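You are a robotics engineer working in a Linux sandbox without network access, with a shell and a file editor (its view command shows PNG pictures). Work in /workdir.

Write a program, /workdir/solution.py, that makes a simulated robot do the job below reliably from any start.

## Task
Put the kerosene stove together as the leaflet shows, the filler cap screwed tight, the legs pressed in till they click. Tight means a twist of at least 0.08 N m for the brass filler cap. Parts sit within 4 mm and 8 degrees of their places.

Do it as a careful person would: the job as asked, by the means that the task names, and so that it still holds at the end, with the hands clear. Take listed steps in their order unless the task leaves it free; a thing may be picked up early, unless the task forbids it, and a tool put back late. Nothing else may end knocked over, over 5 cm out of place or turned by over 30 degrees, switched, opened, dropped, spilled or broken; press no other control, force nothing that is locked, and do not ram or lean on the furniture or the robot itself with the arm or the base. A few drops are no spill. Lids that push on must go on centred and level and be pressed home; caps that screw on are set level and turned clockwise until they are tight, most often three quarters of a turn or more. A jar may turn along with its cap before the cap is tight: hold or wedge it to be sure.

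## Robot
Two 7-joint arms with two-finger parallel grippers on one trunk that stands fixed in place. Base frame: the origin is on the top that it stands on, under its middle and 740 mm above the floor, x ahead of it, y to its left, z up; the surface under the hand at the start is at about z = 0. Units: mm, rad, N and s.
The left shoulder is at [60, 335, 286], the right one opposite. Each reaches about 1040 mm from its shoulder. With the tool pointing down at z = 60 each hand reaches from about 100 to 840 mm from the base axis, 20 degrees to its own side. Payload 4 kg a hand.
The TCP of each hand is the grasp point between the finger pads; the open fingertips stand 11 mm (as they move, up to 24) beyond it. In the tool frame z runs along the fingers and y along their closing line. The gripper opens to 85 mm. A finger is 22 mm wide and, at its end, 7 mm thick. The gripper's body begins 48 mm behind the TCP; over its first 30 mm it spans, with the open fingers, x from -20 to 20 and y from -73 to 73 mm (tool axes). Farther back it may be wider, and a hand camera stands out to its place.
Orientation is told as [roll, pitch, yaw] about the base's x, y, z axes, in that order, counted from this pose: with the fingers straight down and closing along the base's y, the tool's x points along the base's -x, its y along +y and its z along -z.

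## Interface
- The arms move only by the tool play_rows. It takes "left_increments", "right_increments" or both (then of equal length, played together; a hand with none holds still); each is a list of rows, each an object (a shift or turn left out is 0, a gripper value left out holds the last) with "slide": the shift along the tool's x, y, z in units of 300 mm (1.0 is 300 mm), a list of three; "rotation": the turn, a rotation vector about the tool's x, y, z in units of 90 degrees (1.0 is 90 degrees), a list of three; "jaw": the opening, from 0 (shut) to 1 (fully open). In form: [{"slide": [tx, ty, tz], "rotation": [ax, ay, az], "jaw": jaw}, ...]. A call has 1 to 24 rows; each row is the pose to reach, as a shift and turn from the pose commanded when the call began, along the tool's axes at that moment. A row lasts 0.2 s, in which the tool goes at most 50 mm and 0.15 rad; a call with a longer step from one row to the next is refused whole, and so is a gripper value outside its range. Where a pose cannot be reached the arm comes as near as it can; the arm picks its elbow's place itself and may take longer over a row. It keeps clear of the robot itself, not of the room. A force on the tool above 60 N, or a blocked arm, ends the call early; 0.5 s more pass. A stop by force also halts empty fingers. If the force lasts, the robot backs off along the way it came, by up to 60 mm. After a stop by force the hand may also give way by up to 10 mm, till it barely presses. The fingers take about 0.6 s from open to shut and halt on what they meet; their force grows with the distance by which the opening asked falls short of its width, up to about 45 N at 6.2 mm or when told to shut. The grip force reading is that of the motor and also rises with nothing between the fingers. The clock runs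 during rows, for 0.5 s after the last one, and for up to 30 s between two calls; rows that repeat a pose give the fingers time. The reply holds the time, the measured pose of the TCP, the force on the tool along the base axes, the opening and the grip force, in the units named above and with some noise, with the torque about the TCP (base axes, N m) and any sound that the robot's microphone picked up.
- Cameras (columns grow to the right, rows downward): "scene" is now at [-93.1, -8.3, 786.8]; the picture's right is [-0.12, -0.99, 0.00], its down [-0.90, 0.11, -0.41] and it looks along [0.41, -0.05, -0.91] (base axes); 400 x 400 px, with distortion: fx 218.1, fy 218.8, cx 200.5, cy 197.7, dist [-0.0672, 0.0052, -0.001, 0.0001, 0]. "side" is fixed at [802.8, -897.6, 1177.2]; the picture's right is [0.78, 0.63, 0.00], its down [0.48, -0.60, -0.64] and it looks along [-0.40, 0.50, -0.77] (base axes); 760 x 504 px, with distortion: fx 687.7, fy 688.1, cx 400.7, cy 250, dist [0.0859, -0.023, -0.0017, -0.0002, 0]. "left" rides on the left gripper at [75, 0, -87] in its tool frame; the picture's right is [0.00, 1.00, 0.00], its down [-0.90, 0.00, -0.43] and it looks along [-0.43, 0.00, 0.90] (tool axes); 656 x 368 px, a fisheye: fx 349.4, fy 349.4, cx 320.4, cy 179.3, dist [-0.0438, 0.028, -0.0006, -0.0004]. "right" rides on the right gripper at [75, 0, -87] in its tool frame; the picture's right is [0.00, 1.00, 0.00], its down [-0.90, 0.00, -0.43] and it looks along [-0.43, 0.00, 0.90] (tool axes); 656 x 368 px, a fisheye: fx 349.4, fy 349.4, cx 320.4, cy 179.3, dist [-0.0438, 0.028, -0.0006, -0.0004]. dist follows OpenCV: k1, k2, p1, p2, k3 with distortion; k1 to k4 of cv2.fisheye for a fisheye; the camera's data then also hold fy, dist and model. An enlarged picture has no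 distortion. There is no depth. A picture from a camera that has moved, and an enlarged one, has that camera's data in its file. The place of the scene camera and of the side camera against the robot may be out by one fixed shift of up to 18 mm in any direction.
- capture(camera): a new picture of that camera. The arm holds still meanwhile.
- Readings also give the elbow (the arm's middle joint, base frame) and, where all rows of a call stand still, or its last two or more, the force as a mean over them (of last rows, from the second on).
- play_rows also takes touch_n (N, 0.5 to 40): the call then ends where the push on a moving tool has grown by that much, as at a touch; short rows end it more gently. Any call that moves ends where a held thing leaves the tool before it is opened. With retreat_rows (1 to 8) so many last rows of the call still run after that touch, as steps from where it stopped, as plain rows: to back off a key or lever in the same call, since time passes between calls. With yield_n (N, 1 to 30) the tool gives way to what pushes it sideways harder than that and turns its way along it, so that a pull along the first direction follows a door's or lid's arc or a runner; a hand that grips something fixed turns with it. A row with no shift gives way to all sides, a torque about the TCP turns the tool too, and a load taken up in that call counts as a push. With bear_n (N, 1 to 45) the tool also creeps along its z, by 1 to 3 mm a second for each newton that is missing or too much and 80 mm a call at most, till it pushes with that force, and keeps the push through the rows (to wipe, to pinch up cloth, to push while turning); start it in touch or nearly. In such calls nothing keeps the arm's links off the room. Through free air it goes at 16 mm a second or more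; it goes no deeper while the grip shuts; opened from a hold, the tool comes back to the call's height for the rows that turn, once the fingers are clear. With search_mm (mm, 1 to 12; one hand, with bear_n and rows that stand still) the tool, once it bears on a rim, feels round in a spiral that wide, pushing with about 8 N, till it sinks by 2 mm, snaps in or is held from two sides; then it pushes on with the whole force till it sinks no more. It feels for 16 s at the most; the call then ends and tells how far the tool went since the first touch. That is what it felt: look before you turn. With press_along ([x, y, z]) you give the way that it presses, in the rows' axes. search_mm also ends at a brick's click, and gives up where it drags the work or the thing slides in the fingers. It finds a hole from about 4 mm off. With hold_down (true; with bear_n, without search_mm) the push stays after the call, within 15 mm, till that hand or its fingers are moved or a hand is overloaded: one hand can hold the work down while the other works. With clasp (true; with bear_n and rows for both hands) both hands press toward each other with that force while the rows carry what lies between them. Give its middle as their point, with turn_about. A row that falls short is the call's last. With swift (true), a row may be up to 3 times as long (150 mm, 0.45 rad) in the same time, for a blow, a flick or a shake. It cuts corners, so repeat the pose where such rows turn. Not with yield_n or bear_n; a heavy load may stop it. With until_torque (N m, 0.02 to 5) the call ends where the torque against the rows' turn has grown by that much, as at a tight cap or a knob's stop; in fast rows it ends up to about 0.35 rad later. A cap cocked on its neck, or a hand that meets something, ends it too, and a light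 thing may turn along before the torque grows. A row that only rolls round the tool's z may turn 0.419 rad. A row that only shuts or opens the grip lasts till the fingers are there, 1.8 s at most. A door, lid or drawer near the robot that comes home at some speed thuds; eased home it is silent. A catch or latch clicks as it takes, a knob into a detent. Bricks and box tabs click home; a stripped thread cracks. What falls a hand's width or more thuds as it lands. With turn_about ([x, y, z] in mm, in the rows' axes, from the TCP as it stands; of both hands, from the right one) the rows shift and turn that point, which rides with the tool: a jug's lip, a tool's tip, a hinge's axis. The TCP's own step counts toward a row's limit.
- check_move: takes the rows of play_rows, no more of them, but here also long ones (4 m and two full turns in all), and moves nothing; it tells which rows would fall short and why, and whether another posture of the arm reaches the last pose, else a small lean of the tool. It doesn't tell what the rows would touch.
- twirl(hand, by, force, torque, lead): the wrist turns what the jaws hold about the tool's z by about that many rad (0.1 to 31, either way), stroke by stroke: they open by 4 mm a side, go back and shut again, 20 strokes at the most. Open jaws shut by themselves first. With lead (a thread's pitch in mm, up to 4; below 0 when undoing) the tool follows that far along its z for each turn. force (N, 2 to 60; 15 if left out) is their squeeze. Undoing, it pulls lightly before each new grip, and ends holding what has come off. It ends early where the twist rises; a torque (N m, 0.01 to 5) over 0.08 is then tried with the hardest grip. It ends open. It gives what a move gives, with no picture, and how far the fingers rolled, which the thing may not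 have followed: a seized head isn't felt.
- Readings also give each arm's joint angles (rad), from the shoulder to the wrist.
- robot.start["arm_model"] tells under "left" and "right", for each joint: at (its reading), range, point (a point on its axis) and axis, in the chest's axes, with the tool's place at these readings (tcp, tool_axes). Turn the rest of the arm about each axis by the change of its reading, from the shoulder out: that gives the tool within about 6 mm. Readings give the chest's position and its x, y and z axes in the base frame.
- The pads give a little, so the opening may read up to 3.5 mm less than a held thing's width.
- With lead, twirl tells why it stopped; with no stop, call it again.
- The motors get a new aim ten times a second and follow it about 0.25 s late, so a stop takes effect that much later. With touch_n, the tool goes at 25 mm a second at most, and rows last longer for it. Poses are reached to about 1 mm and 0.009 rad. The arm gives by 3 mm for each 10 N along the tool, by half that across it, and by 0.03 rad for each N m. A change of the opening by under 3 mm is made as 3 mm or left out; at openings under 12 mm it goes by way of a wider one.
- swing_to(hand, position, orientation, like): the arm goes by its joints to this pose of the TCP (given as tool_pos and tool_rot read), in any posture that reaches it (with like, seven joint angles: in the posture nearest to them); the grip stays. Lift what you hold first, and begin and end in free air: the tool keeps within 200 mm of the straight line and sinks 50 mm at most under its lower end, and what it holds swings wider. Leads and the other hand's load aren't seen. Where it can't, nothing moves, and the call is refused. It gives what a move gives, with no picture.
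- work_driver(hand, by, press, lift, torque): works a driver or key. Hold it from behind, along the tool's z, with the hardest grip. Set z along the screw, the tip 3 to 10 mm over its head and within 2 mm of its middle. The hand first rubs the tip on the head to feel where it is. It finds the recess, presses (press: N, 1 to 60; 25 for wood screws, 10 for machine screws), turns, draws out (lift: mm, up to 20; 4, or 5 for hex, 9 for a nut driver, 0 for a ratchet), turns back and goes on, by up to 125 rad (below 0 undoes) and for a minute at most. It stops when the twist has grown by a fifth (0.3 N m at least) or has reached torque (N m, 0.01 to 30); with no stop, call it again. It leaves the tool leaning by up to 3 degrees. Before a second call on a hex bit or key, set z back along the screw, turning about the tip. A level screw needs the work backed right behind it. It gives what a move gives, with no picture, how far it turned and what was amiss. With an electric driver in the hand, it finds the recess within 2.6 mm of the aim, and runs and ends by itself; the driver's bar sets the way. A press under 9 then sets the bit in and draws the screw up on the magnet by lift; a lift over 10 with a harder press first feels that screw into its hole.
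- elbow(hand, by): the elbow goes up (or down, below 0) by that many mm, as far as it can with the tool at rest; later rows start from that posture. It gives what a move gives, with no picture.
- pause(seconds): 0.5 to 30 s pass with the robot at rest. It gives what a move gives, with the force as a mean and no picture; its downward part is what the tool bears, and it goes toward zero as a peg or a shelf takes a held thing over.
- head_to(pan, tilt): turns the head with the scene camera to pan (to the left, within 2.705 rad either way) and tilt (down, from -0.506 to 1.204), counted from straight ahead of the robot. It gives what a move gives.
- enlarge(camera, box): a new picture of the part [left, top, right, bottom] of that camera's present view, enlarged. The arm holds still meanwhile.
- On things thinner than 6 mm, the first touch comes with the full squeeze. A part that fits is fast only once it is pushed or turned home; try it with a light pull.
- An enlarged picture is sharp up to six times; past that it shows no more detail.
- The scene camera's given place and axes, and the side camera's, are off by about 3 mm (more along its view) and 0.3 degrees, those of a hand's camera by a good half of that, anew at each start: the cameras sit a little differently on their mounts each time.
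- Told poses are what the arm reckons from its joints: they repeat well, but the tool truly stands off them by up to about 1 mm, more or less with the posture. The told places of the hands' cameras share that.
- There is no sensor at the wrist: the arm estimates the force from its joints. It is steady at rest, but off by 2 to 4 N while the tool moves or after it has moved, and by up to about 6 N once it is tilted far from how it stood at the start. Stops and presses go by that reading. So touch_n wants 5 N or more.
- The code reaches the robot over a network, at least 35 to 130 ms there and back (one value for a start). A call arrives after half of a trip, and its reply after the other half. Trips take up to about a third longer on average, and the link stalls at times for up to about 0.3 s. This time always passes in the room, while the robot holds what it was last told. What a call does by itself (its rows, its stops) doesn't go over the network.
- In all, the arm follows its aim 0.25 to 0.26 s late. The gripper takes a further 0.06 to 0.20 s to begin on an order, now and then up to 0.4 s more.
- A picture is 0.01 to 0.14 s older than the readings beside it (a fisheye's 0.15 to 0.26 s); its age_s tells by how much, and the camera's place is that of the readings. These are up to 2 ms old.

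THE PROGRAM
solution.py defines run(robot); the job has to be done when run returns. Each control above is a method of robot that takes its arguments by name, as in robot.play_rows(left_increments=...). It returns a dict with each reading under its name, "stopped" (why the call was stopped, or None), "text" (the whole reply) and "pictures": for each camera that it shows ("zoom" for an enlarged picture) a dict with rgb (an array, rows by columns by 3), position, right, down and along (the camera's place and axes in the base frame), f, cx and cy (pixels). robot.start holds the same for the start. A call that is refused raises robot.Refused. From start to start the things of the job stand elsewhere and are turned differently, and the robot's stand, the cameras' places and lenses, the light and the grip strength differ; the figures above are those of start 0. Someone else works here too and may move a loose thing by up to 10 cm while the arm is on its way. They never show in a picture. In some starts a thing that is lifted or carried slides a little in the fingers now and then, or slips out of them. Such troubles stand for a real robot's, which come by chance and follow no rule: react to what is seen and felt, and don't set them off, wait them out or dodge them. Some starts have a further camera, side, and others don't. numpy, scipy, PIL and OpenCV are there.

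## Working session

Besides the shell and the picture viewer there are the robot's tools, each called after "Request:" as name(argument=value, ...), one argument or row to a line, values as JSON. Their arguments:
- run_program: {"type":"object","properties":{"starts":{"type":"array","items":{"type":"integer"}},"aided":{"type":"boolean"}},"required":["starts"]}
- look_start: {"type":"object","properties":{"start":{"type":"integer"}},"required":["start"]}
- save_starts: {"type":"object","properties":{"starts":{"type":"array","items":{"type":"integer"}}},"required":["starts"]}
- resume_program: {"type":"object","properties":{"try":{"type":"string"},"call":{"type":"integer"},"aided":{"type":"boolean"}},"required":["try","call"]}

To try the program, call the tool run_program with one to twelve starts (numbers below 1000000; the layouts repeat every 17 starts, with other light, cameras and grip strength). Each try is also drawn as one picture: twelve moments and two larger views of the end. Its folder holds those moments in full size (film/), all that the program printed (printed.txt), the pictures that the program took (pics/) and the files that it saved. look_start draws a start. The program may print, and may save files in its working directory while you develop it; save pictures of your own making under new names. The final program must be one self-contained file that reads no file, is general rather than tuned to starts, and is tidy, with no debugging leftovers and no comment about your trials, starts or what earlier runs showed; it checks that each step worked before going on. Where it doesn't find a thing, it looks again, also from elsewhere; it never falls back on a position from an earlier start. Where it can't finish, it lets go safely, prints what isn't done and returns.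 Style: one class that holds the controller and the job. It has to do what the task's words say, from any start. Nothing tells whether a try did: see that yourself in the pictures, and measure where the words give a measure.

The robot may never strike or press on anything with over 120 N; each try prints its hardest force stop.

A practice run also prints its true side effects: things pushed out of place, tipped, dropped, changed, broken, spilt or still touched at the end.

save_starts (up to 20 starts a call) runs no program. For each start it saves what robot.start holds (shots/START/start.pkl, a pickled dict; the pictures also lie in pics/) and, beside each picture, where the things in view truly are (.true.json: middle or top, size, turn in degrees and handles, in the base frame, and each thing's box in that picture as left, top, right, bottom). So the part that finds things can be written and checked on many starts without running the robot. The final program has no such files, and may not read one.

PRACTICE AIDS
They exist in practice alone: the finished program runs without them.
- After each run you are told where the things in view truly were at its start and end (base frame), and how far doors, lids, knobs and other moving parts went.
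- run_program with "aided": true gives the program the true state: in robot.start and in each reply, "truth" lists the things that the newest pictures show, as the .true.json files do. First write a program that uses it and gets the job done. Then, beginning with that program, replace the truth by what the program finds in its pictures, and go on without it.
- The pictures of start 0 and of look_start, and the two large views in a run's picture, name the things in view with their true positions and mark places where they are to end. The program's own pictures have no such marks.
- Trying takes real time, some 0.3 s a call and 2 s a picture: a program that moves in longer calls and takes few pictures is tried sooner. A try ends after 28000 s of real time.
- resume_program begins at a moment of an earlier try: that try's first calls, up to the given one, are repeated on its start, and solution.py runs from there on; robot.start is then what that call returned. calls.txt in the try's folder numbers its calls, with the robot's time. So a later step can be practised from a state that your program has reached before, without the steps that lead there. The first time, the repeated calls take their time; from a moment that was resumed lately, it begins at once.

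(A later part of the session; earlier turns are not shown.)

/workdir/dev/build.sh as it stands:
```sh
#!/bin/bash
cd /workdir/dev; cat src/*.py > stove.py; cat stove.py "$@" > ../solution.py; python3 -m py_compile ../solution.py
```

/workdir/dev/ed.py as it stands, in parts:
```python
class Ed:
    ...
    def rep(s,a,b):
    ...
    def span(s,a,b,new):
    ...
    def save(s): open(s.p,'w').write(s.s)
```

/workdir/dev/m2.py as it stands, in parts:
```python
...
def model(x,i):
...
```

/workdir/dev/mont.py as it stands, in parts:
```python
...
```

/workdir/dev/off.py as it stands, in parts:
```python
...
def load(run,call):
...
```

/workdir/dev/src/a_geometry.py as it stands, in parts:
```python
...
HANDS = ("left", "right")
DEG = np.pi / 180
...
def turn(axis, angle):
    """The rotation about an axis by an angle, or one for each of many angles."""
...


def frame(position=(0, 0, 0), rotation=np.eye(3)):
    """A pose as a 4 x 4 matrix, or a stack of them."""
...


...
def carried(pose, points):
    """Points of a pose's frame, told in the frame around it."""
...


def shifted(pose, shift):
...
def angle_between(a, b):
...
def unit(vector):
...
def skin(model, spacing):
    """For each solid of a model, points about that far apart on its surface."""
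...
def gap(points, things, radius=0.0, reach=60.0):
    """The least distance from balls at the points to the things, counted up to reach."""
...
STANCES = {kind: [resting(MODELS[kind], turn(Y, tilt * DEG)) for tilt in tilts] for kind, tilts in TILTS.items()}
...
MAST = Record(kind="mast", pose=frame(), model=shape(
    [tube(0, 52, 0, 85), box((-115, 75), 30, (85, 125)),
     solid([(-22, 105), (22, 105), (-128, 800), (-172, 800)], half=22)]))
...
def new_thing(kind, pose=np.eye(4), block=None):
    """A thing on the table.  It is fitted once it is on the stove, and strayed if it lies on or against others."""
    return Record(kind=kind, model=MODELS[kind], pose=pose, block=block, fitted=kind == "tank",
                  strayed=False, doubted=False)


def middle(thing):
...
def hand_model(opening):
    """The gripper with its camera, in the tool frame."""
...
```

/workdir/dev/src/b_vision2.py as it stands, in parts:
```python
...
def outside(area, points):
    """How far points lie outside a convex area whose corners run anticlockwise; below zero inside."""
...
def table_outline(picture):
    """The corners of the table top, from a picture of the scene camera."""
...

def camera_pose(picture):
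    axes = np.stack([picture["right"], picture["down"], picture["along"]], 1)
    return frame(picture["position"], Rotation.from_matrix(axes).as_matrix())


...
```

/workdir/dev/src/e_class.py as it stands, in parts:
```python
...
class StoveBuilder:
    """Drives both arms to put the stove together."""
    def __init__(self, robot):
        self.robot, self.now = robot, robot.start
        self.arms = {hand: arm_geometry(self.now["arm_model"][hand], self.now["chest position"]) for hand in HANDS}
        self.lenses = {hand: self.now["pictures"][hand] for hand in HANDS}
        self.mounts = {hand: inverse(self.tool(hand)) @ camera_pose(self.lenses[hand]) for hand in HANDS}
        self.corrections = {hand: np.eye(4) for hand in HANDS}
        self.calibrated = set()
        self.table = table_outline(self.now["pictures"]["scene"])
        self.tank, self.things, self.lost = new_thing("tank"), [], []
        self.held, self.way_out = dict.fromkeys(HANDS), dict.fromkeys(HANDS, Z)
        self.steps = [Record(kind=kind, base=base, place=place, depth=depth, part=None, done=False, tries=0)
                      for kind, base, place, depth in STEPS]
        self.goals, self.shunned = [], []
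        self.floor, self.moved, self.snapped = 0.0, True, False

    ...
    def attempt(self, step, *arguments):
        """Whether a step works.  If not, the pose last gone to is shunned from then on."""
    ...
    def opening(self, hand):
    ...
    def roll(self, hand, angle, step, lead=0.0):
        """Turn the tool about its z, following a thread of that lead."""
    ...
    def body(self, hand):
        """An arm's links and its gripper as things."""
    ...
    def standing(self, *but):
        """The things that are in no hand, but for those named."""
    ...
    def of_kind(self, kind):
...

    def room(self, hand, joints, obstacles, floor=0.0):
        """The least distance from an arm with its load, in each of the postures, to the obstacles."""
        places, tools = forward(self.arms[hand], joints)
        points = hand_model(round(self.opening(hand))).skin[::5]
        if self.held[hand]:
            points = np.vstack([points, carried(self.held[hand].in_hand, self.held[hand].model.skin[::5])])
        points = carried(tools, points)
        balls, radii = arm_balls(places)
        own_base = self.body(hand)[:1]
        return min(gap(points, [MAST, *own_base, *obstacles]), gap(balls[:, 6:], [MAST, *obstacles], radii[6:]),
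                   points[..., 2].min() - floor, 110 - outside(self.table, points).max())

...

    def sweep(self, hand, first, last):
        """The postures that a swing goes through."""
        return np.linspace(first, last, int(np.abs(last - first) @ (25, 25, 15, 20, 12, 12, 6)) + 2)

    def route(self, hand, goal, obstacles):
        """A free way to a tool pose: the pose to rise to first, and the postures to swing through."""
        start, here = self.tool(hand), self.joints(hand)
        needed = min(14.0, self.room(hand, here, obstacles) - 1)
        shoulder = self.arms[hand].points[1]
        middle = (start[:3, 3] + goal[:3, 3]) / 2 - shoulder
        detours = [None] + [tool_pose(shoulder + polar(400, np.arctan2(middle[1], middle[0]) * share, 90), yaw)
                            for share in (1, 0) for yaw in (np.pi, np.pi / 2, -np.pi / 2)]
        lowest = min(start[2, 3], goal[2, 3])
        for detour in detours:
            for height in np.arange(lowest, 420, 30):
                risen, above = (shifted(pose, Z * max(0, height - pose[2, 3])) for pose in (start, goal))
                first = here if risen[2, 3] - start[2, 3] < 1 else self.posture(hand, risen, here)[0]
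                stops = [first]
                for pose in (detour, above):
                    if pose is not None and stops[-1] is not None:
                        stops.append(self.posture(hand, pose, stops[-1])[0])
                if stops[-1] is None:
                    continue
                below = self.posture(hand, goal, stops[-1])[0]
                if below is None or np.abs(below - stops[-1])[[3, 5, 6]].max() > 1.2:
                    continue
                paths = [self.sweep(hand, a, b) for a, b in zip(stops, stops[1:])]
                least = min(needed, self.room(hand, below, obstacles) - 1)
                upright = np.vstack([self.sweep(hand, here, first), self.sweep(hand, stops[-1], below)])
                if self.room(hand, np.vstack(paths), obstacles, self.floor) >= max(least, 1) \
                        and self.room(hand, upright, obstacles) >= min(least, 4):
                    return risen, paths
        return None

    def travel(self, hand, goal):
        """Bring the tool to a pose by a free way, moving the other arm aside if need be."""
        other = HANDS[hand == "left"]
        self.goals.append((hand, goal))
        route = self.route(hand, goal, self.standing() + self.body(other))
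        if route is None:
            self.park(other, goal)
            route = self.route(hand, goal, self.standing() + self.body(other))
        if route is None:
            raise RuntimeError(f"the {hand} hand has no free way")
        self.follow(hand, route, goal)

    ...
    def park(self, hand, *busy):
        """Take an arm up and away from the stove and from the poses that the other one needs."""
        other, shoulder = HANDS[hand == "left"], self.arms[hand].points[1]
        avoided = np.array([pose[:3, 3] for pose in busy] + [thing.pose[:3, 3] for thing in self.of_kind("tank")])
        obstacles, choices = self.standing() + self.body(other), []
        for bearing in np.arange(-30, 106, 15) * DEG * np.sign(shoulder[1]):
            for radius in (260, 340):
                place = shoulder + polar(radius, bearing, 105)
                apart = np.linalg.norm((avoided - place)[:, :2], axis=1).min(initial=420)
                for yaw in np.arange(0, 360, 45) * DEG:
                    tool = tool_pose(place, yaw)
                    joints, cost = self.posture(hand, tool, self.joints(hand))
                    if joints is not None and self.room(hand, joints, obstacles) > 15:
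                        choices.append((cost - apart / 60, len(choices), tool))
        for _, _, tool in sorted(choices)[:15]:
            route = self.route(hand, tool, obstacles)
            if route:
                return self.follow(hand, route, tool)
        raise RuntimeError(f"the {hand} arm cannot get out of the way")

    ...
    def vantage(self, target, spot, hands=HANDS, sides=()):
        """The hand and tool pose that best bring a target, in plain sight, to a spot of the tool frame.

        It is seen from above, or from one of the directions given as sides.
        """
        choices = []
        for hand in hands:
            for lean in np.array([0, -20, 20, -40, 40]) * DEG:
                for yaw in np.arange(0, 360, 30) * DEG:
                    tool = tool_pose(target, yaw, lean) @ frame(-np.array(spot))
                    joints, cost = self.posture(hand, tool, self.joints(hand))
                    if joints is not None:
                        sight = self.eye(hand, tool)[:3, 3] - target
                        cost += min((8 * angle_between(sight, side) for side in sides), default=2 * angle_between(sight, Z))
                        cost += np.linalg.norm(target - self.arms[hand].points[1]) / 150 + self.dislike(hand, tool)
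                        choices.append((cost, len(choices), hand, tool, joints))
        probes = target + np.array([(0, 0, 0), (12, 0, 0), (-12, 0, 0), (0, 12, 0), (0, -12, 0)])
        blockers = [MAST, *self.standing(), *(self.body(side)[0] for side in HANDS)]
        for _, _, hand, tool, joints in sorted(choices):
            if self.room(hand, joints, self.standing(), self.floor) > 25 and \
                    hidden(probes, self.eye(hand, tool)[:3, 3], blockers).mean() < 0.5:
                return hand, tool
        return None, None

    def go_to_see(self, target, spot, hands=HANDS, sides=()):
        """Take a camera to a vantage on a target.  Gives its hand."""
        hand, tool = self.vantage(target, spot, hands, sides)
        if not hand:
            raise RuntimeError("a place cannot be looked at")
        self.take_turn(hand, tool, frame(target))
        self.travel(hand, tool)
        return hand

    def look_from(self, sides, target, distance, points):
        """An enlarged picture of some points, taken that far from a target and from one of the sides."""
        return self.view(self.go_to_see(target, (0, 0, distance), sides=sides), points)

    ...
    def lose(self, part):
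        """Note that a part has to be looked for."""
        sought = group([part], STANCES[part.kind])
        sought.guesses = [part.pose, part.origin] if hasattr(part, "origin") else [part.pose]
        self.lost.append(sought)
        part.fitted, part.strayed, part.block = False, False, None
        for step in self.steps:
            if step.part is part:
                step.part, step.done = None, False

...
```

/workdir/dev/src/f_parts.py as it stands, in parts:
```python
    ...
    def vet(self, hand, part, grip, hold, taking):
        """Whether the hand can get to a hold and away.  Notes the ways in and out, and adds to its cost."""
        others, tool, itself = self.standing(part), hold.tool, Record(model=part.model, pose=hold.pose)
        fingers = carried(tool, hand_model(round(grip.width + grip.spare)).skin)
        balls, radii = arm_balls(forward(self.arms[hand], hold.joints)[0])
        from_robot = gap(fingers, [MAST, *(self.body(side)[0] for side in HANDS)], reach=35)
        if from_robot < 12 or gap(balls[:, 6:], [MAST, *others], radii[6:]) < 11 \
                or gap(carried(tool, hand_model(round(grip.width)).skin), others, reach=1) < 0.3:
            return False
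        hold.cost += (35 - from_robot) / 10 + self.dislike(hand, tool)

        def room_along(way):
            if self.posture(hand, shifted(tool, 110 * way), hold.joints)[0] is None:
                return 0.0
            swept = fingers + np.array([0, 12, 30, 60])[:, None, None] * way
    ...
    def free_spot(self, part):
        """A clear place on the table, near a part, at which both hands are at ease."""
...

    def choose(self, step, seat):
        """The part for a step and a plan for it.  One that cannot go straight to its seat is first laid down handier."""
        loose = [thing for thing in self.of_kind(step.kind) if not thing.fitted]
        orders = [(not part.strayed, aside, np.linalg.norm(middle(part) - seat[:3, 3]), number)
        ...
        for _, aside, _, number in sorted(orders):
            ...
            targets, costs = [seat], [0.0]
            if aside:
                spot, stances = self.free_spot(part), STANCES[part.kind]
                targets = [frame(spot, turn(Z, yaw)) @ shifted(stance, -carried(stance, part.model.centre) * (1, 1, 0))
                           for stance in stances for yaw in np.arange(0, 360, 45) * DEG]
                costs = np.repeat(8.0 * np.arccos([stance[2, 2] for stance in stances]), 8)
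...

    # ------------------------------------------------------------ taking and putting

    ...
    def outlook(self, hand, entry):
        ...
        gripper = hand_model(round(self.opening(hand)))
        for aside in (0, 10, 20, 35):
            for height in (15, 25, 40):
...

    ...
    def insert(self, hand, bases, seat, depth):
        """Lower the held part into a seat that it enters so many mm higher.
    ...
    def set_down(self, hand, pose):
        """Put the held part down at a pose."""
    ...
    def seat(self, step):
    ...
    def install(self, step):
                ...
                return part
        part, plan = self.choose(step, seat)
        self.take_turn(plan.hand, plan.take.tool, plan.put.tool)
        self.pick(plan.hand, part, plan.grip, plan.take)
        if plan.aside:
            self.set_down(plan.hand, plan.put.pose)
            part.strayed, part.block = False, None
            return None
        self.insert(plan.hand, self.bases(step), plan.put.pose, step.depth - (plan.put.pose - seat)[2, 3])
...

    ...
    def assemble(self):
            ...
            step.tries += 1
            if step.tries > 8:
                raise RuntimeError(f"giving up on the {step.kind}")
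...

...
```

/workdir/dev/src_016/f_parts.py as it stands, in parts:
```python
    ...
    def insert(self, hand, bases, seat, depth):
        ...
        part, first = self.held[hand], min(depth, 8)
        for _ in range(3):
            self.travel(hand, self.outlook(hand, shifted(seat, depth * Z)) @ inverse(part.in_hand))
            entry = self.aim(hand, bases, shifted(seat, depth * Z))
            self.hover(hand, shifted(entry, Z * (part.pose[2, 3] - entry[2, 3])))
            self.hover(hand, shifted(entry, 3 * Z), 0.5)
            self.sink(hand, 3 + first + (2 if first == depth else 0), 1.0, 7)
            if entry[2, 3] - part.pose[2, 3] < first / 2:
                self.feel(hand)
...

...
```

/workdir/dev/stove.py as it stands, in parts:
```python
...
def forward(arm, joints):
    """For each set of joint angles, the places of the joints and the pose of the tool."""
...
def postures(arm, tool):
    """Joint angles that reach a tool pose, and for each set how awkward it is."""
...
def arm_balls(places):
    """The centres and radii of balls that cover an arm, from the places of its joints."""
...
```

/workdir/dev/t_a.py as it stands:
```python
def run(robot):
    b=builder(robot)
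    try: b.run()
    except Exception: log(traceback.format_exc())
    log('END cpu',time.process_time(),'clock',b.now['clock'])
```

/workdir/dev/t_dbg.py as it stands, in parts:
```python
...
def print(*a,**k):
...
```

```bash
cd /workdir/runs; python3 /workdir/dev/mont.py /tmp/m.jpg 2 780 022_start1/o104.jpg 022_start1/o105.jpg; grep -h -B3 -A1 'RELEASED rest' 022_start1/log.txt | cut -c1-150 | head -0;  grep -h -A3 -E 'fit rest.*' 022_start1/log.txt | grep -E 'fit ring|fit None' | cut -c1-150
```

```text
  fit ring [108] s=0.70 at [ 294.09 -111.22  175.69] moved [ 4.56  1.53 -0.14] [0.   0.   1.49]
  fit ring [112] s=0.65 at [ 293.76 -111.97  175.77] moved [-0.33 -0.75 -0.06] [-0.   -0.    0.05]
  fit ring [116] s=0.63 at [ 293.47 -111.73  176.  ] moved [-0.28  0.23  0.17] [-0.   -0.   -0.02]
  fit None [118] s=0.55 at [ 294.29 -112.31  105.85] moved [ 0.03 -0.04  0.02] [-0.    0.   -0.16]
  fit None [118] s=0.56 at [ 294.25 -112.25  105.8 ] moved [-0.01  0.02 -0.04] [-0.    0.    0.12]
```

View /tmp/m.jpg

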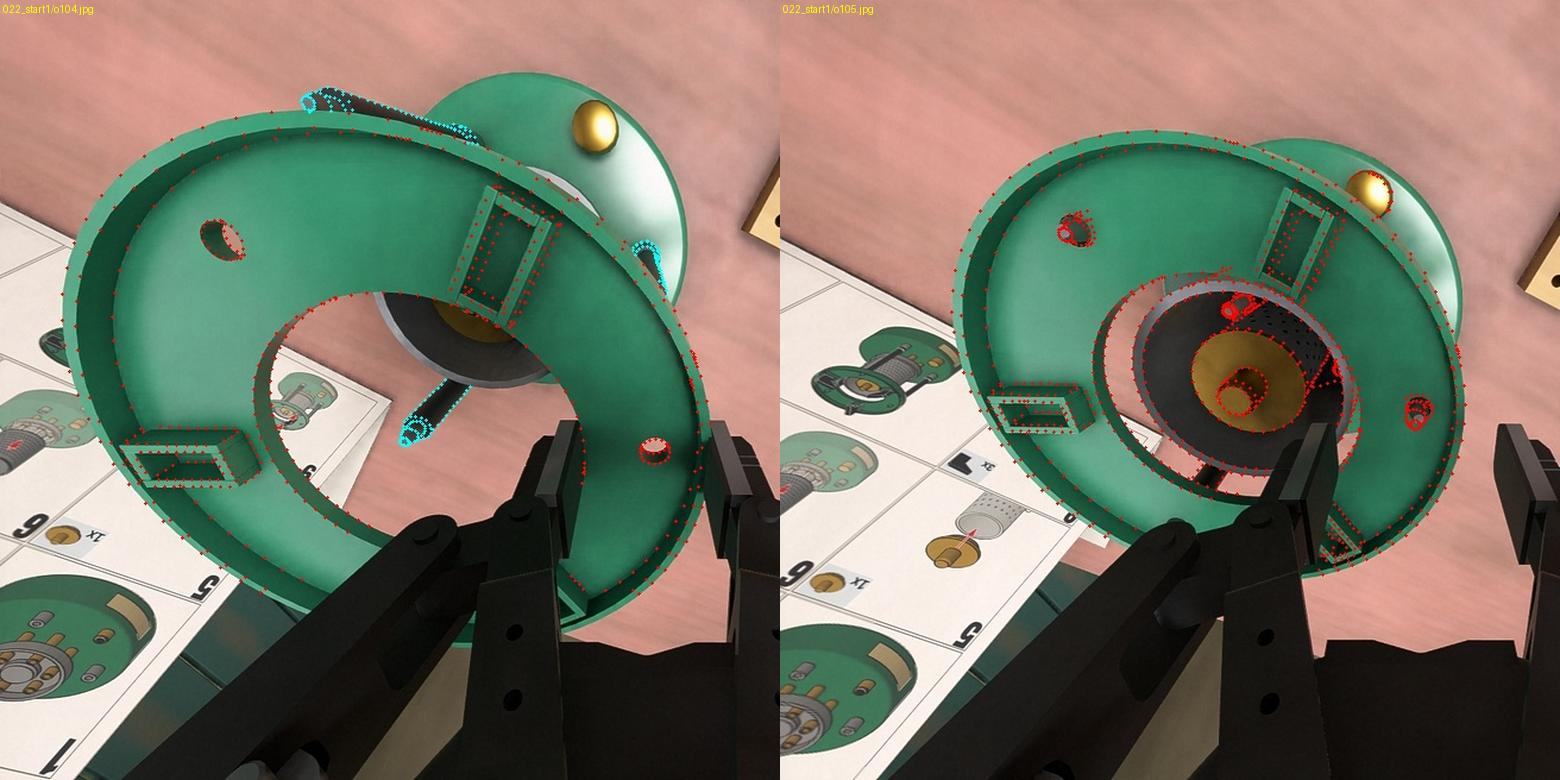

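```bash
cd /workdir/dev; cat ed.py; cat > /tmp/e1.py <<'E'
import sys; sys.path.insert(0,'/workdir/dev')
from ed import Ed
e=Ed('src/b_vision2.py')
e.rep('''def camera_pose(picture):''','''def elbow_room(table):
    """The area over which the arms may move: the table and a rim, but for wedges at its corners, where walls may come close."""
    corners = []
    for before, corner, after in zip(np.roll(table, 1, 0), table, np.roll(table, -1, 0)):
        coming, going = unit(corner - before), unit(after - corner)
        corners += [corner - 200 * going - 290 * coming, corner, corner + 200 * coming + 290 * going]
    return np.array(corners)


def camera_pose(picture):''').save()
e=Ed('src/e_class.py')
e.rep('''        self.table = table_outline(self.now["pictures"]["scene"])
''','''        self.table = table_outline(self.now["pictures"]["scene"])
        self.bounds = elbow_room(self.table)
''')
e.span('''    def room(self, hand''','''    def sweep(''','''    def from_walls(self, places):
        """For each set of places of an arm's joints, how far the arm stays inside its bounds."""
        return -(outside(self.bounds, places[:, 3:]) + (58, 52, 52, 100, 75)).max(1)

    def room(self, hand, joints, other_arm=(), floor=0.0):
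        """The least distance from an arm with its load, in each of the postures, to all that is in its way."""
        places, tools = forward(self.arms[hand], joints)
        points = hand_model(round(self.opening(hand))).skin[::5]
        if self.held[hand]:
            points = np.vstack([points, carried(self.held[hand].in_hand, self.held[hand].model.skin[::5])])
        points, things = carried(tools, points), [MAST, *self.standing()]
        balls, radii = arm_balls(places)
        excused = max(16 - self.from_walls(forward(self.arms[hand], self.joints(hand))[0])[0], 0)
        return min(gap(points, things), gap(points, [self.body(hand)[0], *other_arm], 7.0),
                   gap(balls[:, 6:], [*things, *other_arm], radii[6:]),
                   points[..., 2].min() - floor, self.from_walls(places).min() + excused)

    def posture(self, hand, tool, near):
        """The handiest joint angles for a tool pose when coming from others, and their cost."""
        joints, cost = postures(self.arms[hand], tool)
        if len(joints):
            cost = cost + np.abs(joints - near) @ (0.2, 0.2, 0.2, 0.2, 0.2, 0.2, 0.1)
            cost[self.from_walls(forward(self.arms[hand], joints)[0]) < 15] = np.inf
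        return (joints[cost.argmin()], cost.min()) if np.isfinite(cost).any() else (None, np.inf)

''')
e.span('''    def route(self, hand''','''        shoulder = self.arms[hand].points[1]
        middle''','''    def route(self, hand, goal):
        """A free way to a tool pose: the pose to rise to first, and the postures to swing through."""
        start, here, other_arm = self.tool(hand), self.joints(hand), self.body(HANDS[hand == "left"])
        needed = min(14.0, self.room(hand, here, other_arm) - 1)
''')
e.rep('self.room(hand, below, obstacles)','self.room(hand, below, other_arm)')
e.rep('self.room(hand, np.vstack(paths), obstacles, self.floor)','self.room(hand, np.vstack(paths), other_arm, self.floor)')
e.rep('self.room(hand, upright, obstacles)','self.room(hand, upright, other_arm)')
e.span('''        other = HANDS[hand == "left"]
        self.goals.append''','''        if route is None:
            raise''','''        self.goals.append((hand, goal))
        route = self.route(hand, goal)
        if route is None:
            self.park(HANDS[hand == "left"], goal)
            route = self.route(hand, goal)
''')
e.rep('''        other, shoulder = HANDS[hand == "left"], self.arms[hand].points[1]
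''','''        other_arm, shoulder, choices = self.body(HANDS[hand == "left"]), self.arms[hand].points[1], []
''')
e.rep('''        obstacles, choices = self.standing() + self.body(other), []
''','')
e.rep('self.room(hand, joints, obstacles) > 15','self.room(hand, joints, other_arm) > 15')
e.rep('self.route(hand, tool, obstacles)','self.route(hand, tool)')
e.rep('self.room(hand, joints, self.standing(), self.floor) > 25','self.room(hand, joints, floor=self.floor) > 25')
e.span('''        hand, tool = self.vantage(target, spot, hands, sides)
        if not hand:''','''    def look_from''','''        for _ in range(3):
            hand, tool = self.vantage(target, spot, hands, sides)
            if hand and self.attempt(self.take_turn, hand, tool, frame(target)) and self.attempt(self.travel, hand, tool):
                return hand
        raise RuntimeError("a place cannot be looked at")

''')
e.save()
e=Ed('src/f_parts.py')
e.rep('''        from_robot = gap(fingers, [MAST, *(self.body(side)[0] for side in HANDS)], reach=35)
''','''        from_robot = min(gap(fingers, [MAST, self.body(hand)[0]], reach=35), gap(fingers, self.body(HANDS[hand == "left"])[:1], 5.0))
''')
e.span('''    def choose(self, step''','''    # ------------------------------------------------------------ taking and putting''','''    def plan_aside(self, part):
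        """A plan for laying a part down at a clear place, as nearly upright as can be."""
        spot, stances = self.free_spot(part), STANCES[part.kind]
        targets = [frame(spot, turn(Z, yaw)) @ shifted(stance, -carried(stance, part.model.centre) * (1, 1, 0))
                   for stance in stances for yaw in np.arange(0, 360, 45) * DEG]
        return self.plan(part, targets, np.repeat(8.0 * np.arccos([stance[2, 2] for stance in stances]), 8))

    def plan_fitting(self, part, step, seat):
        """A plan for putting a part into a seat or, if that is deep, far enough for it to drop home."""
        targets = [seat, shifted(seat, (step.depth - 14) * Z)] if step.depth > 30 else [seat]
        return self.plan(part, targets, 6.0 * np.arange(len(targets)))

    def choose(self, step, seat):
        """The part for a step, a plan for it, and whether that only lays it down handier.

        That comes first if the part cannot go straight to its seat, or only with the hand nearly level.
        """
        loose = sorted((thing for thing in self.of_kind(step.kind) if not thing.fitted),
                       key=lambda part: np.linalg.norm(middle(part) - seat[:3, 3]))
        stands_up = STANCES[step.kind][0][2, 2] > 0.99
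        for parts in ([part for part in loose if part.strayed], [part for part in loose if not part.strayed]):
            steep = []
            for part in parts:
                plan = self.plan_fitting(part, step, seat)
                if plan and (angle_between(plan.put.tool[:3, 2], -Z) < 50 * DEG or part.relaid > 1 or not stands_up):
                    return part, plan, False
                steep += [(part, plan, False)] if plan else []
            for part in parts:
                if plan := self.plan_aside(part):
                    return part, plan, True
            if steep:
                return steep[0]
        raise RuntimeError(f"no {step.kind} can be reached")

''')
e.rep('''        part, plan = self.choose(step, seat)
''','''        part, plan, aside = self.choose(step, seat)
''')
e.rep('''        if plan.aside:
            self.set_down(plan.hand, plan.put.pose)
            part.strayed, part.block = False, None
''','''        if aside:
            self.set_down(plan.hand, plan.put.pose)
            part.strayed, part.block, part.relaid = False, None, part.relaid + 1
''')
e.rep('for aside in (0, 10, 20, 35):','for aside in (0, 10, 20, 35, -35, -60):')
e.rep('step.tries > 8','step.tries > 12')
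e.save()
e=Ed('src/a_geometry.py')
e.rep('strayed=False, doubted=False)','strayed=False, doubted=False, relaid=0)').save()
e=Ed('src/e_class.py')
e.rep('part.fitted, part.strayed, part.block = False, False, None','part.fitted, part.strayed, part.block, part.relaid = False, False, None, 0').save()
E
python3 /tmp/e1.py && ./build.sh t_dbg.py t_a.py && cat > w.py <<'E'
from off import *
class R: pass
for s in range(17):
    r=R(); r.start=pickle.load(open('/workdir/shots/%d/start.pkl'%s,'rb'))
    b=StoveBuilder(r)
    print(s,[b.from_walls(forward(b.arms[h],b.joints(h))[0]).round() for h in HANDS], outside(b.bounds,b.table).round(1), outside(b.bounds,b.table.mean(0)).round())
E
python3 w.py
```

```text
class Ed:
    def __init__(s,p): s.p='/workdir/dev/src/'+p; s.s=open(s.p).read()
    def rep(s,a,b):
        assert s.s.count(a)==1,(a,s.s.count(a)); s.s=s.s.replace(a,b); return s
    def span(s,a,b,new):
        assert s.s.count(a)==1,(a,s.s.count(a)); i=s.s.index(a); j=s.s.index(b,i+1); s.s=s.s[:i]+new+s.s[j:]; return s
    def save(s): open(s.p,'w').write(s.s)
[-1.75  0.07  0.09  1.51 -0.    1.56 -0.52] [-28.  664.  391.4] [[ 60. 330. 158.]
 [ 55. 329. 286.]
 [ 46. 343. 496.]
 [ 49. 359. 705.]
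 [  0. 562. 702.]
 [-28. 664. 701.]
 [-28. 664. 534.]
 [-28. 664. 392.]]
72 [np.float64(11.9), np.float64(51.1), 60.0, 60.0, 60.0] [np.float64(13.5), np.float64(51.3), 60.0, 60.0, 60.0] [np.float64(36.2), np.float64(46.4), 60.0, 60.0, 60.0]
118 [np.float64(12.7), np.float64(21.7), 60.0, 60.0, 60.0] [np.float64(14.1), np.float64(22.9), 60.0, 60.0, 60.0] [np.float64(37.0), np.float64(33.2), 60.0, 60.0, 60.0]
150 [np.float64(13.2), np.float64(12.0), 60.0, 60.0, 60.0] [np.float64(14.6), np.float64(12.9), 60.0, 60.0, 60.0] [np.float64(37.5), np.float64(32.9), 60.0, 60.0, 60.0]
171 [np.float64(13.6), np.float64(9.8), 60.0, 60.0, 60.0] [np.float64(14.9), np.float64(11.0), 60.0, 60.0, 60.0] [np.float64(37.8), np.float64(33.8), 60.0, 60.0, 60.0]
193 [np.float64(13.9), np.float64(11.0), 60.0, 60.0, 60.0] [np.float64(15.2), np.float64(11.0), 60.0, 60.0, 60.0] [np.float64(38.5), np.float64(34.6), 60.0, 60.0, 60.0]
230 [np.float64(14.5), np.float64(11.0), 60.0, 60.0, 60.0] [np.float64(15.7), np.float64(12.5), 60.0, 60.0, 60.0] [np.float64(47.9), np.float64(36.1), 60.0, 60.0, 60.0]Traceback (most recent call last):
  File "/tmp/e1.py", line 3, in <module>
    e=Ed('src/b_vision2.py')
  File "/workdir/dev/ed.py", line 2, in __init__
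    def __init__(s,p): s.p='/workdir/dev/src/'+p; s.s=open(s.p).read()
                                                      ~~~~^^^^^
FileNotFoundError: [Errno 2] No such file or directory: '/workdir/dev/src/src/b_vision2.py'
```

```bash
cd /workdir/dev; sed -i "s#Ed('src/#Ed('#" /tmp/e1.py; python3 /tmp/e1.py && ./build.sh t_dbg.py t_a.py; cat > w.py <<'E'
from off import *
class R: pass
for s in range(17):
    r=R(); r.start=pickle.load(open('/workdir/shots/%d/start.pkl'%s,'rb'))
    b=StoveBuilder(r)
    print(s,[b.from_walls(forward(b.arms[h],b.joints(h))[0]).round() for h in HANDS], outside(b.bounds,b.table).round(1), outside(b.bounds,b.table.mean(0)).round())
E
python3 w.py
```

```text
0 [array([312.]), array([248.])] [0. 0. 0. 0.] -628.0
1 [array([373.]), array([267.])] [-0.  0.  0.  0.] -639.0
2 [array([300.]), array([275.])] [0. 0. 0. 0.] -631.0
3 [array([199.]), array([93.])] [0. 0. 0. 0.] -637.0
4 [array([320.]), array([322.])] [0. 0. 0. 0.] -637.0
5 [array([104.]), array([293.])] [0. 0. 0. 0.] -630.0
6 [array([244.]), array([325.])] [0. 0. 0. 0.] -635.0
7 [array([392.]), array([183.])] [0. 0. 0. 0.] -630.0
8 [array([321.]), array([271.])] [0. 0. 0. 0.] -639.0
9 [array([301.]), array([330.])] [0. 0. 0. 0.] -634.0
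10 [array([357.]), array([343.])] [0. 0. 0. 0.] -635.0
11 [array([347.]), array([238.])] [0. 0. 0. 0.] -638.0
12 [array([366.]), array([262.])] [0. 0. 0. 0.] -638.0
13 [array([203.]), array([305.])] [0. 0. 0. 0.] -633.0
14 [array([340.]), array([268.])] [ 0. -0.  0.  0.] -630.0
15 [array([351.]), array([316.])] [0. 0. 0. 0.] -633.0
16 [array([318.]), array([291.])] [0. 0. 0. 0.] -630.0
```

Request:
run_program(
  starts=[3,6,0,2,4,7],
  aided=true,
)

```text
start 3: the program ran to its end; ended at 1289 s after 757 calls; force stops 0; side effects: none; picture: runs/023_start3/film.png
truly, at the start (base frame, mm): stiff wick middle [256.0, -245.0, 33.0], turned -20.0 degrees; stiff wick middle [269.0, -208.0, 33.0], turned -20.0 degrees; stiff wick middle [293.0, -259.0, 33.0], turned -20.0 degrees; stiff wick middle [307.0, -221.0, 33.0], turned -20.0 degrees; stiff wick middle [331.0, -273.0, 33.0], turned -20.0 degrees; stiff wick middle [344.0, -235.0, 33.0], turned -20.0 degrees; narrow flame tube middle [34.0, 165.0, 40.0], turned 87.0 degrees; brass flame spreader middle [49.0, -102.0, 13.0], turned 8.0 degrees; wide flame tube middle [190.0, 1.0, 44.0], turned 101.0 degrees; stove top ring middle [702.0, 23.0, 8.0], turned 0.0 degrees; iron pot rest middle [851.0, -84.0, 15.0], turned 44.0 degrees; iron pot rest middle [756.0, -254.0, 15.0], turned -149.0 degrees; iron pot rest middle [901.0, -263.0, 15.0], turned -52.0 degrees; brass filler cap middle [331.0, 147.0, 9.0], turned 111.0 degrees; stove leg middle [578.0, -205.0, 74.0], turned -28.0 degrees; stove leg middle [618.0, -226.0, 74.0], turned -28.0 degrees
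truly, at the end (base frame, mm): stiff wick middle [485.0, -34.0, 79.0], turned 15.0 degrees; stiff wick middle [451.0, -93.0, 79.0], turned -1.0 degrees; stiff wick middle [502.0, -63.0, 79.0], turned -1.0 degrees; stiff wick middle [433.0, -64.0, 79.0], turned -1.0 degrees; stiff wick middle [483.0, -93.0, 79.0], turned 0.0 degrees; stiff wick middle [451.0, -34.0, 79.0], turned -1.0 degrees; narrow flame tube middle [467.0, -63.0, 119.0], turned 28.0 degrees; brass flame spreader middle [467.0, -63.0, 165.0], turned 52.0 degrees; wide flame tube middle [468.0, -64.0, 123.0], turned 132.0 degrees; stove top ring middle [467.0, -63.0, 184.0], turned 0.0 degrees; iron pot rest middle [415.0, -33.0, 197.0], turned 150.0 degrees; iron pot rest middle [520.0, -33.0, 197.0], turned 30.0 degrees; iron pot rest middle [467.0, -124.0, 197.0], turned -90.0 degrees; brass filler cap middle [467.0, -149.0, 59.0], turned 88.0 degrees; stove leg middle [468.0, 12.0, 120.0], turned 59.0 degrees; stove leg middle [402.0, -100.0, 120.0], turned 163.0 degrees
the spreader is not where it was
the rest slipped out of the right hand
the rest does not sit in its place
the right hand has no free way
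The stove is together.

start 6: the program ran to its end; ended at 934 s after 560 calls; force stops 0; side effects: none; picture: runs/023_start6/film.png
truly, at the start (base frame, mm): stiff wick middle [164.0, 323.0, 33.0], turned -125.0 degrees; stiff wick middle [196.0, 300.0, 33.0], turned -125.0 degrees; stiff wick middle [141.0, 291.0, 33.0], turned -125.0 degrees; stiff wick middle [173.0, 268.0, 33.0], turned -125.0 degrees; stiff wick middle [118.0, 258.0, 33.0], turned -125.0 degrees; stiff wick middle [150.0, 235.0, 33.0], turned -125.0 degrees; narrow flame tube middle [384.0, 289.0, 40.0], turned -144.0 degrees; brass flame spreader middle [41.0, 431.0, 13.0], turned -43.0 degrees; wide flame tube middle [363.0, 406.0, 44.0], turned 55.0 degrees; stove top ring middle [341.0, -101.0, 8.0], turned -90.0 degrees; iron pot rest middle [177.0, -323.0, 15.0], turned 141.0 degrees; iron pot rest middle [29.0, -106.0, 15.0], turned -41.0 degrees; iron pot rest middle [121.0, -211.0, 15.0], turned -66.0 degrees; brass filler cap middle [138.0, 520.0, 9.0], turned -96.0 degrees; stove leg middle [146.0, 23.0, 74.0], turned -119.0 degrees; stove leg middle [124.0, -17.0, 74.0], turned -119.0 degrees
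truly, at the end (base frame, mm): stiff wick middle [285.0, 118.0, 79.0], turned -64.0 degrees; stiff wick middle [226.0, 118.0, 79.0], turned -135.0 degrees; stiff wick middle [255.0, 101.0, 79.0], turned -61.0 degrees; stiff wick middle [255.0, 169.0, 79.0], turned -135.0 degrees; stiff wick middle [226.0, 152.0, 79.0], turned -109.0 degrees; stiff wick middle [284.0, 152.0, 79.0], turned -136.0 degrees; narrow flame tube middle [256.0, 134.0, 119.0], turned 171.0 degrees; brass flame spreader middle [35.0, 432.0, 13.0], turned -46.0 degrees; wide flame tube middle [363.0, 406.0, 44.0], turned 55.0 degrees; stove top ring middle [341.0, -101.0, 8.0], turned -90.0 degrees; iron pot rest middle [177.0, -323.0, 15.0], turned 141.0 degrees; iron pot rest middle [29.0, -106.0, 15.0], turned -41.0 degrees; iron pot rest middle [121.0, -211.0, 15.0], turned -66.0 degrees; brass filler cap middle [169.0, 134.0, 59.0], turned -167.0 degrees; stove leg middle [146.0, 23.0, 74.0], turned -119.0 degrees; stove leg middle [124.0, -17.0, 74.0], turned -119.0 degrees
the left hand has no free way
the left hand has no free way
the left hand has no free way
the left hand has no free way
the left hand has no free way
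the left hand has no free way
the left hand has no free way
the left hand has no free way
the left hand has no free way
the left hand has no free way
the left hand has no free way
the left hand has no free way
giving up on the spreader
Not done: spreader, wide tube, leg, leg, leg, ring, rest, rest, rest

start 0: the program ran to its end; ended at 1068 s after 665 calls; force stops 0; side effects: none; picture: runs/023_start0/film.png
truly, at the start (base frame, mm): stiff wick middle [148.0, 173.0, 33.0], turned -91.0 degrees; stiff wick middle [188.0, 172.0, 33.0], turned -91.0 degrees; stiff wick middle [188.0, 132.0, 33.0], turned -91.0 degrees; stiff wick middle [187.0, 92.0, 33.0], turned -91.0 degrees; narrow flame tube middle [399.0, 149.0, 40.0], turned -95.0 degrees; brass flame spreader middle [428.0, 350.0, 13.0], turned 141.0 degrees; wide flame tube middle [505.0, 225.0, 44.0], turned 105.0 degrees; stove top ring middle [374.0, -316.0, 8.0], turned -90.0 degrees; iron pot rest middle [271.0, -462.0, 15.0], turned -62.0 degrees; iron pot rest middle [159.0, -487.0, 15.0], turned 105.0 degrees; iron pot rest middle [250.0, -524.0, 15.0], turned -170.0 degrees; brass filler cap middle [275.0, 365.0, 9.0], turned -80.0 degrees; stove leg middle [148.0, -157.0, 74.0], turned -117.0 degrees; stove leg middle [128.0, -197.0, 74.0], turned -117.0 degrees; stove leg middle [107.0, -238.0, 74.0], turned -117.0 degrees; leaflet middle [618.0, -320.0, 133.0], turned -87.0 degrees
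truly, at the end (base frame, mm): stiff wick middle [319.0, -64.0, 79.0], turned -118.0 degrees; stiff wick middle [290.0, -82.0, 79.0], turned -118.0 degrees; stiff wick middle [258.0, -31.0, 79.0], turned -105.0 degrees; stiff wick middle [287.0, -14.0, 79.0], turned -118.0 degrees; stiff wick middle [318.0, -29.0, 79.0], turned -118.0 degrees; narrow flame tube middle [289.0, -48.0, 119.0], turned -92.0 degrees; brass flame spreader middle [290.0, -48.0, 165.0], turned 83.0 degrees; wide flame tube middle [289.0, -48.0, 123.0], turned 16.0 degrees; stove top ring middle [289.0, -48.0, 184.0], turned -87.0 degrees; iron pot rest middle [316.0, 6.0, 197.0], turned 63.0 degrees; iron pot rest middle [228.0, -51.0, 197.0], turned -179.0 degrees; iron pot rest middle [322.0, -99.0, 197.0], turned -57.0 degrees; brass filler cap middle [203.0, -51.0, 59.0], turned -28.0 degrees; stove leg middle [364.0, -45.0, 120.0], turned -147.0 degrees; stove leg middle [249.0, 16.0, 120.0], turned -40.0 degrees; stove leg middle [253.0, -114.0, 120.0], turned 77.0 degrees
the leg is not where it was
the ring is not where it was
the rest slipped out of the right hand
The stove is together.

start 2: the program ran to its end; ended at 939 s after 588 calls; force stops 0; side effects: none; picture: runs/023_start2/film.png
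truly, at the start (base frame, mm): stiff wick middle [320.0, 251.0, 33.0], turned -83.0 degrees; stiff wick middle [360.0, 256.0, 33.0], turned -83.0 degrees; stiff wick middle [325.0, 211.0, 33.0], turned -83.0 degrees; stiff wick middle [365.0, 216.0, 33.0], turned -83.0 degrees; stiff wick middle [330.0, 172.0, 33.0], turned -83.0 degrees; stiff wick middle [370.0, 177.0, 33.0], turned -83.0 degrees; narrow flame tube middle [266.0, 348.0, 40.0], turned -166.0 degrees; brass flame spreader middle [175.0, 388.0, 13.0], turned 143.0 degrees; wide flame tube middle [458.0, 368.0, 44.0], turned 161.0 degrees; stove top ring middle [377.0, -207.0, 8.0], turned -90.0 degrees; iron pot rest middle [224.0, -316.0, 15.0], turned -159.0 degrees; iron pot rest middle [149.0, -265.0, 15.0], turned -101.0 degrees; iron pot rest middle [158.0, -401.0, 15.0], turned 33.0 degrees; brass filler cap middle [127.0, 139.0, 9.0], turned 156.0 degrees; stove leg middle [134.0, -128.0, 74.0], turned -113.0 degrees; stove leg middle [116.0, -169.0, 74.0], turned -113.0 degrees
truly, at the end (base frame, mm): stiff wick middle [290.0, -6.0, 79.0], turned -90.0 degrees; stiff wick middle [320.0, 11.0, 79.0], turned -90.0 degrees; stiff wick middle [261.0, 46.0, 79.0], turned -91.0 degrees; stiff wick middle [261.0, 11.0, 79.0], turned -90.0 degrees; stiff wick middle [320.0, 44.0, 79.0], turned -90.0 degrees; stiff wick middle [290.0, 62.0, 79.0], turned -75.0 degrees; narrow flame tube middle [291.0, 29.0, 119.0], turned 179.0 degrees; brass flame spreader middle [291.0, 29.0, 165.0], turned -143.0 degrees; wide flame tube middle [291.0, 28.0, 123.0], turned 98.0 degrees; stove top ring middle [290.0, 28.0, 184.0], turned -91.0 degrees; iron pot rest middle [230.0, 29.0, 197.0], turned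 179.0 degrees; iron pot rest middle [321.0, 80.0, 197.0], turned 59.0 degrees; iron pot rest middle [319.0, -25.0, 197.0], turned -61.0 degrees; brass filler cap middle [204.0, 29.0, 59.0], turned 159.0 degrees; stove leg middle [365.0, 28.0, 120.0], turned -150.0 degrees; stove leg middle [253.0, 93.0, 120.0], turned -45.0 degrees
The stove is together.

start 4: the program ran to its end; ended at 1265 s after 786 calls; force stops 0; side effects: none; picture: runs/023_start4/film.png
truly, at the start (base frame, mm): stiff wick middle [219.0, 353.0, 33.0], turned -76.0 degrees; stiff wick middle [257.0, 363.0, 33.0], turned -76.0 degrees; stiff wick middle [228.0, 314.0, 33.0], turned -76.0 degrees; stiff wick middle [267.0, 324.0, 33.0], turned -76.0 degrees; stiff wick middle [238.0, 276.0, 33.0], turned -76.0 degrees; stiff wick middle [277.0, 285.0, 33.0], turned -76.0 degrees; narrow flame tube middle [325.0, 407.0, 40.0], turned 103.0 degrees; brass flame spreader middle [462.0, 555.0, 13.0], turned 23.0 degrees; wide flame tube middle [460.0, 395.0, 44.0], turned 53.0 degrees; stove top ring middle [377.0, -136.0, 8.0], turned -90.0 degrees; iron pot rest middle [135.0, -15.0, 15.0], turned -173.0 degrees; iron pot rest middle [54.0, -217.0, 15.0], turned 32.0 degrees; iron pot rest middle [165.0, -246.0, 15.0], turned 132.0 degrees; brass filler cap middle [239.0, 463.0, 9.0], turned -159.0 degrees; stove leg middle [252.0, -95.0, 74.0], turned -103.0 degrees; stove leg middle [242.0, -139.0, 74.0], turned -103.0 degrees
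truly, at the end (base frame, mm): stiff wick middle [282.0, 37.0, 79.0], turned -87.0 degrees; stiff wick middle [311.0, 54.0, 79.0], turned -106.0 degrees; stiff wick middle [252.0, 87.0, 79.0], turned -91.0 degrees; stiff wick middle [252.0, 54.0, 79.0], turned -90.0 degrees; stiff wick middle [281.0, 105.0, 79.0], turned -93.0 degrees; stiff wick middle [311.0, 88.0, 79.0], turned -90.0 degrees; narrow flame tube middle [282.0, 70.0, 119.0], turned -158.0 degrees; brass flame spreader middle [282.0, 70.0, 165.0], turned -52.0 degrees; wide flame tube middle [282.0, 70.0, 123.0], turned -19.0 degrees; stove top ring middle [281.0, 70.0, 184.0], turned -90.0 degrees; iron pot rest middle [135.0, -15.0, 15.0], turned -173.0 degrees; iron pot rest middle [54.0, -217.0, 15.0], turned 32.0 degrees; iron pot rest middle [311.0, 122.0, 197.0], turned 60.0 degrees; brass filler cap middle [195.0, 70.0, 59.0], turned 130.0 degrees; stove leg middle [356.0, 71.0, 120.0], turned 30.0 degrees; stove leg middle [244.0, 135.0, 120.0], turned 76.0 degrees
the left hand has no free way
the narrow tube does not sit in the hand as it did
the narrow tube does not go down where it should
the narrow tube is not where it was
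the tank is not where it was
the left hand fell short
the left hand fell short
the right arm cannot get out of the way
the left hand fell short
the left hand fell short
the left hand fell short
the left hand fell short
the right arm cannot get out of the way
the right arm cannot get out of the way
the right arm cannot get out of the way
the right arm cannot get out of the way
the right arm cannot get out of the way
giving up on the rest
the left arm cannot get out of the way
Not done: rest, rest

start 7: the program ran to its end; ended at 982 s after 608 calls; force stops 0; side effects: none; picture: runs/023_start7/film.png
truly, at the start (base frame, mm): stiff wick middle [352.0, 198.0, 33.0], turned -92.0 degrees; stiff wick middle [392.0, 197.0, 33.0], turned -92.0 degrees; stiff wick middle [351.0, 158.0, 33.0], turned -92.0 degrees; stiff wick middle [391.0, 157.0, 33.0], turned -92.0 degrees; stiff wick middle [349.0, 118.0, 33.0], turned -92.0 degrees; stiff wick middle [389.0, 117.0, 33.0], turned -92.0 degrees; narrow flame tube middle [524.0, 45.0, 40.0], turned 115.0 degrees; brass flame spreader middle [212.0, 415.0, 13.0], turned 4.0 degrees; wide flame tube middle [524.0, 216.0, 44.0], turned 144.0 degrees; stove top ring middle [377.0, -278.0, 8.0], turned -90.0 degrees; iron pot rest middle [130.0, -139.0, 15.0], turned 108.0 degrees; iron pot rest middle [306.0, -504.0, 15.0], turned 9.0 degrees; iron pot rest middle [225.0, -414.0, 15.0], turned 156.0 degrees; brass filler cap middle [93.0, 85.0, 9.0], turned -23.0 degrees; stove leg middle [161.0, -229.0, 74.0], turned -57.0 degrees; stove leg middle [186.0, -266.0, 74.0], turned -57.0 degrees
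truly, at the end (base frame, mm): stiff wick middle [290.0, -77.0, 79.0], turned -136.0 degrees; stiff wick middle [321.0, -60.0, 79.0], turned -121.0 degrees; stiff wick middle [261.0, -26.0, 79.0], turned -121.0 degrees; stiff wick middle [262.0, -59.0, 79.0], turned -120.0 degrees; stiff wick middle [321.0, -26.0, 79.0], turned -105.0 degrees; stiff wick middle [291.0, -9.0, 79.0], turned -121.0 degrees; narrow flame tube middle [291.0, -43.0, 119.0], turned 84.0 degrees; brass flame spreader middle [291.0, -43.0, 165.0], turned -147.0 degrees; wide flame tube middle [292.0, -43.0, 123.0], turned 98.0 degrees; stove top ring middle [291.0, -42.0, 184.0], turned -91.0 degrees; iron pot rest middle [322.0, 9.0, 197.0], turned 59.0 degrees; iron pot rest middle [321.0, -96.0, 197.0], turned -61.0 degrees; iron pot rest middle [231.0, -41.0, 197.0], turned 179.0 degrees; brass filler cap middle [205.0, -42.0, 59.0], turned -33.0 degrees; stove leg middle [366.0, -43.0, 120.0], turned -150.0 degrees; stove leg middle [254.0, 22.0, 120.0], turned 74.0 degrees
The stove is together.
```

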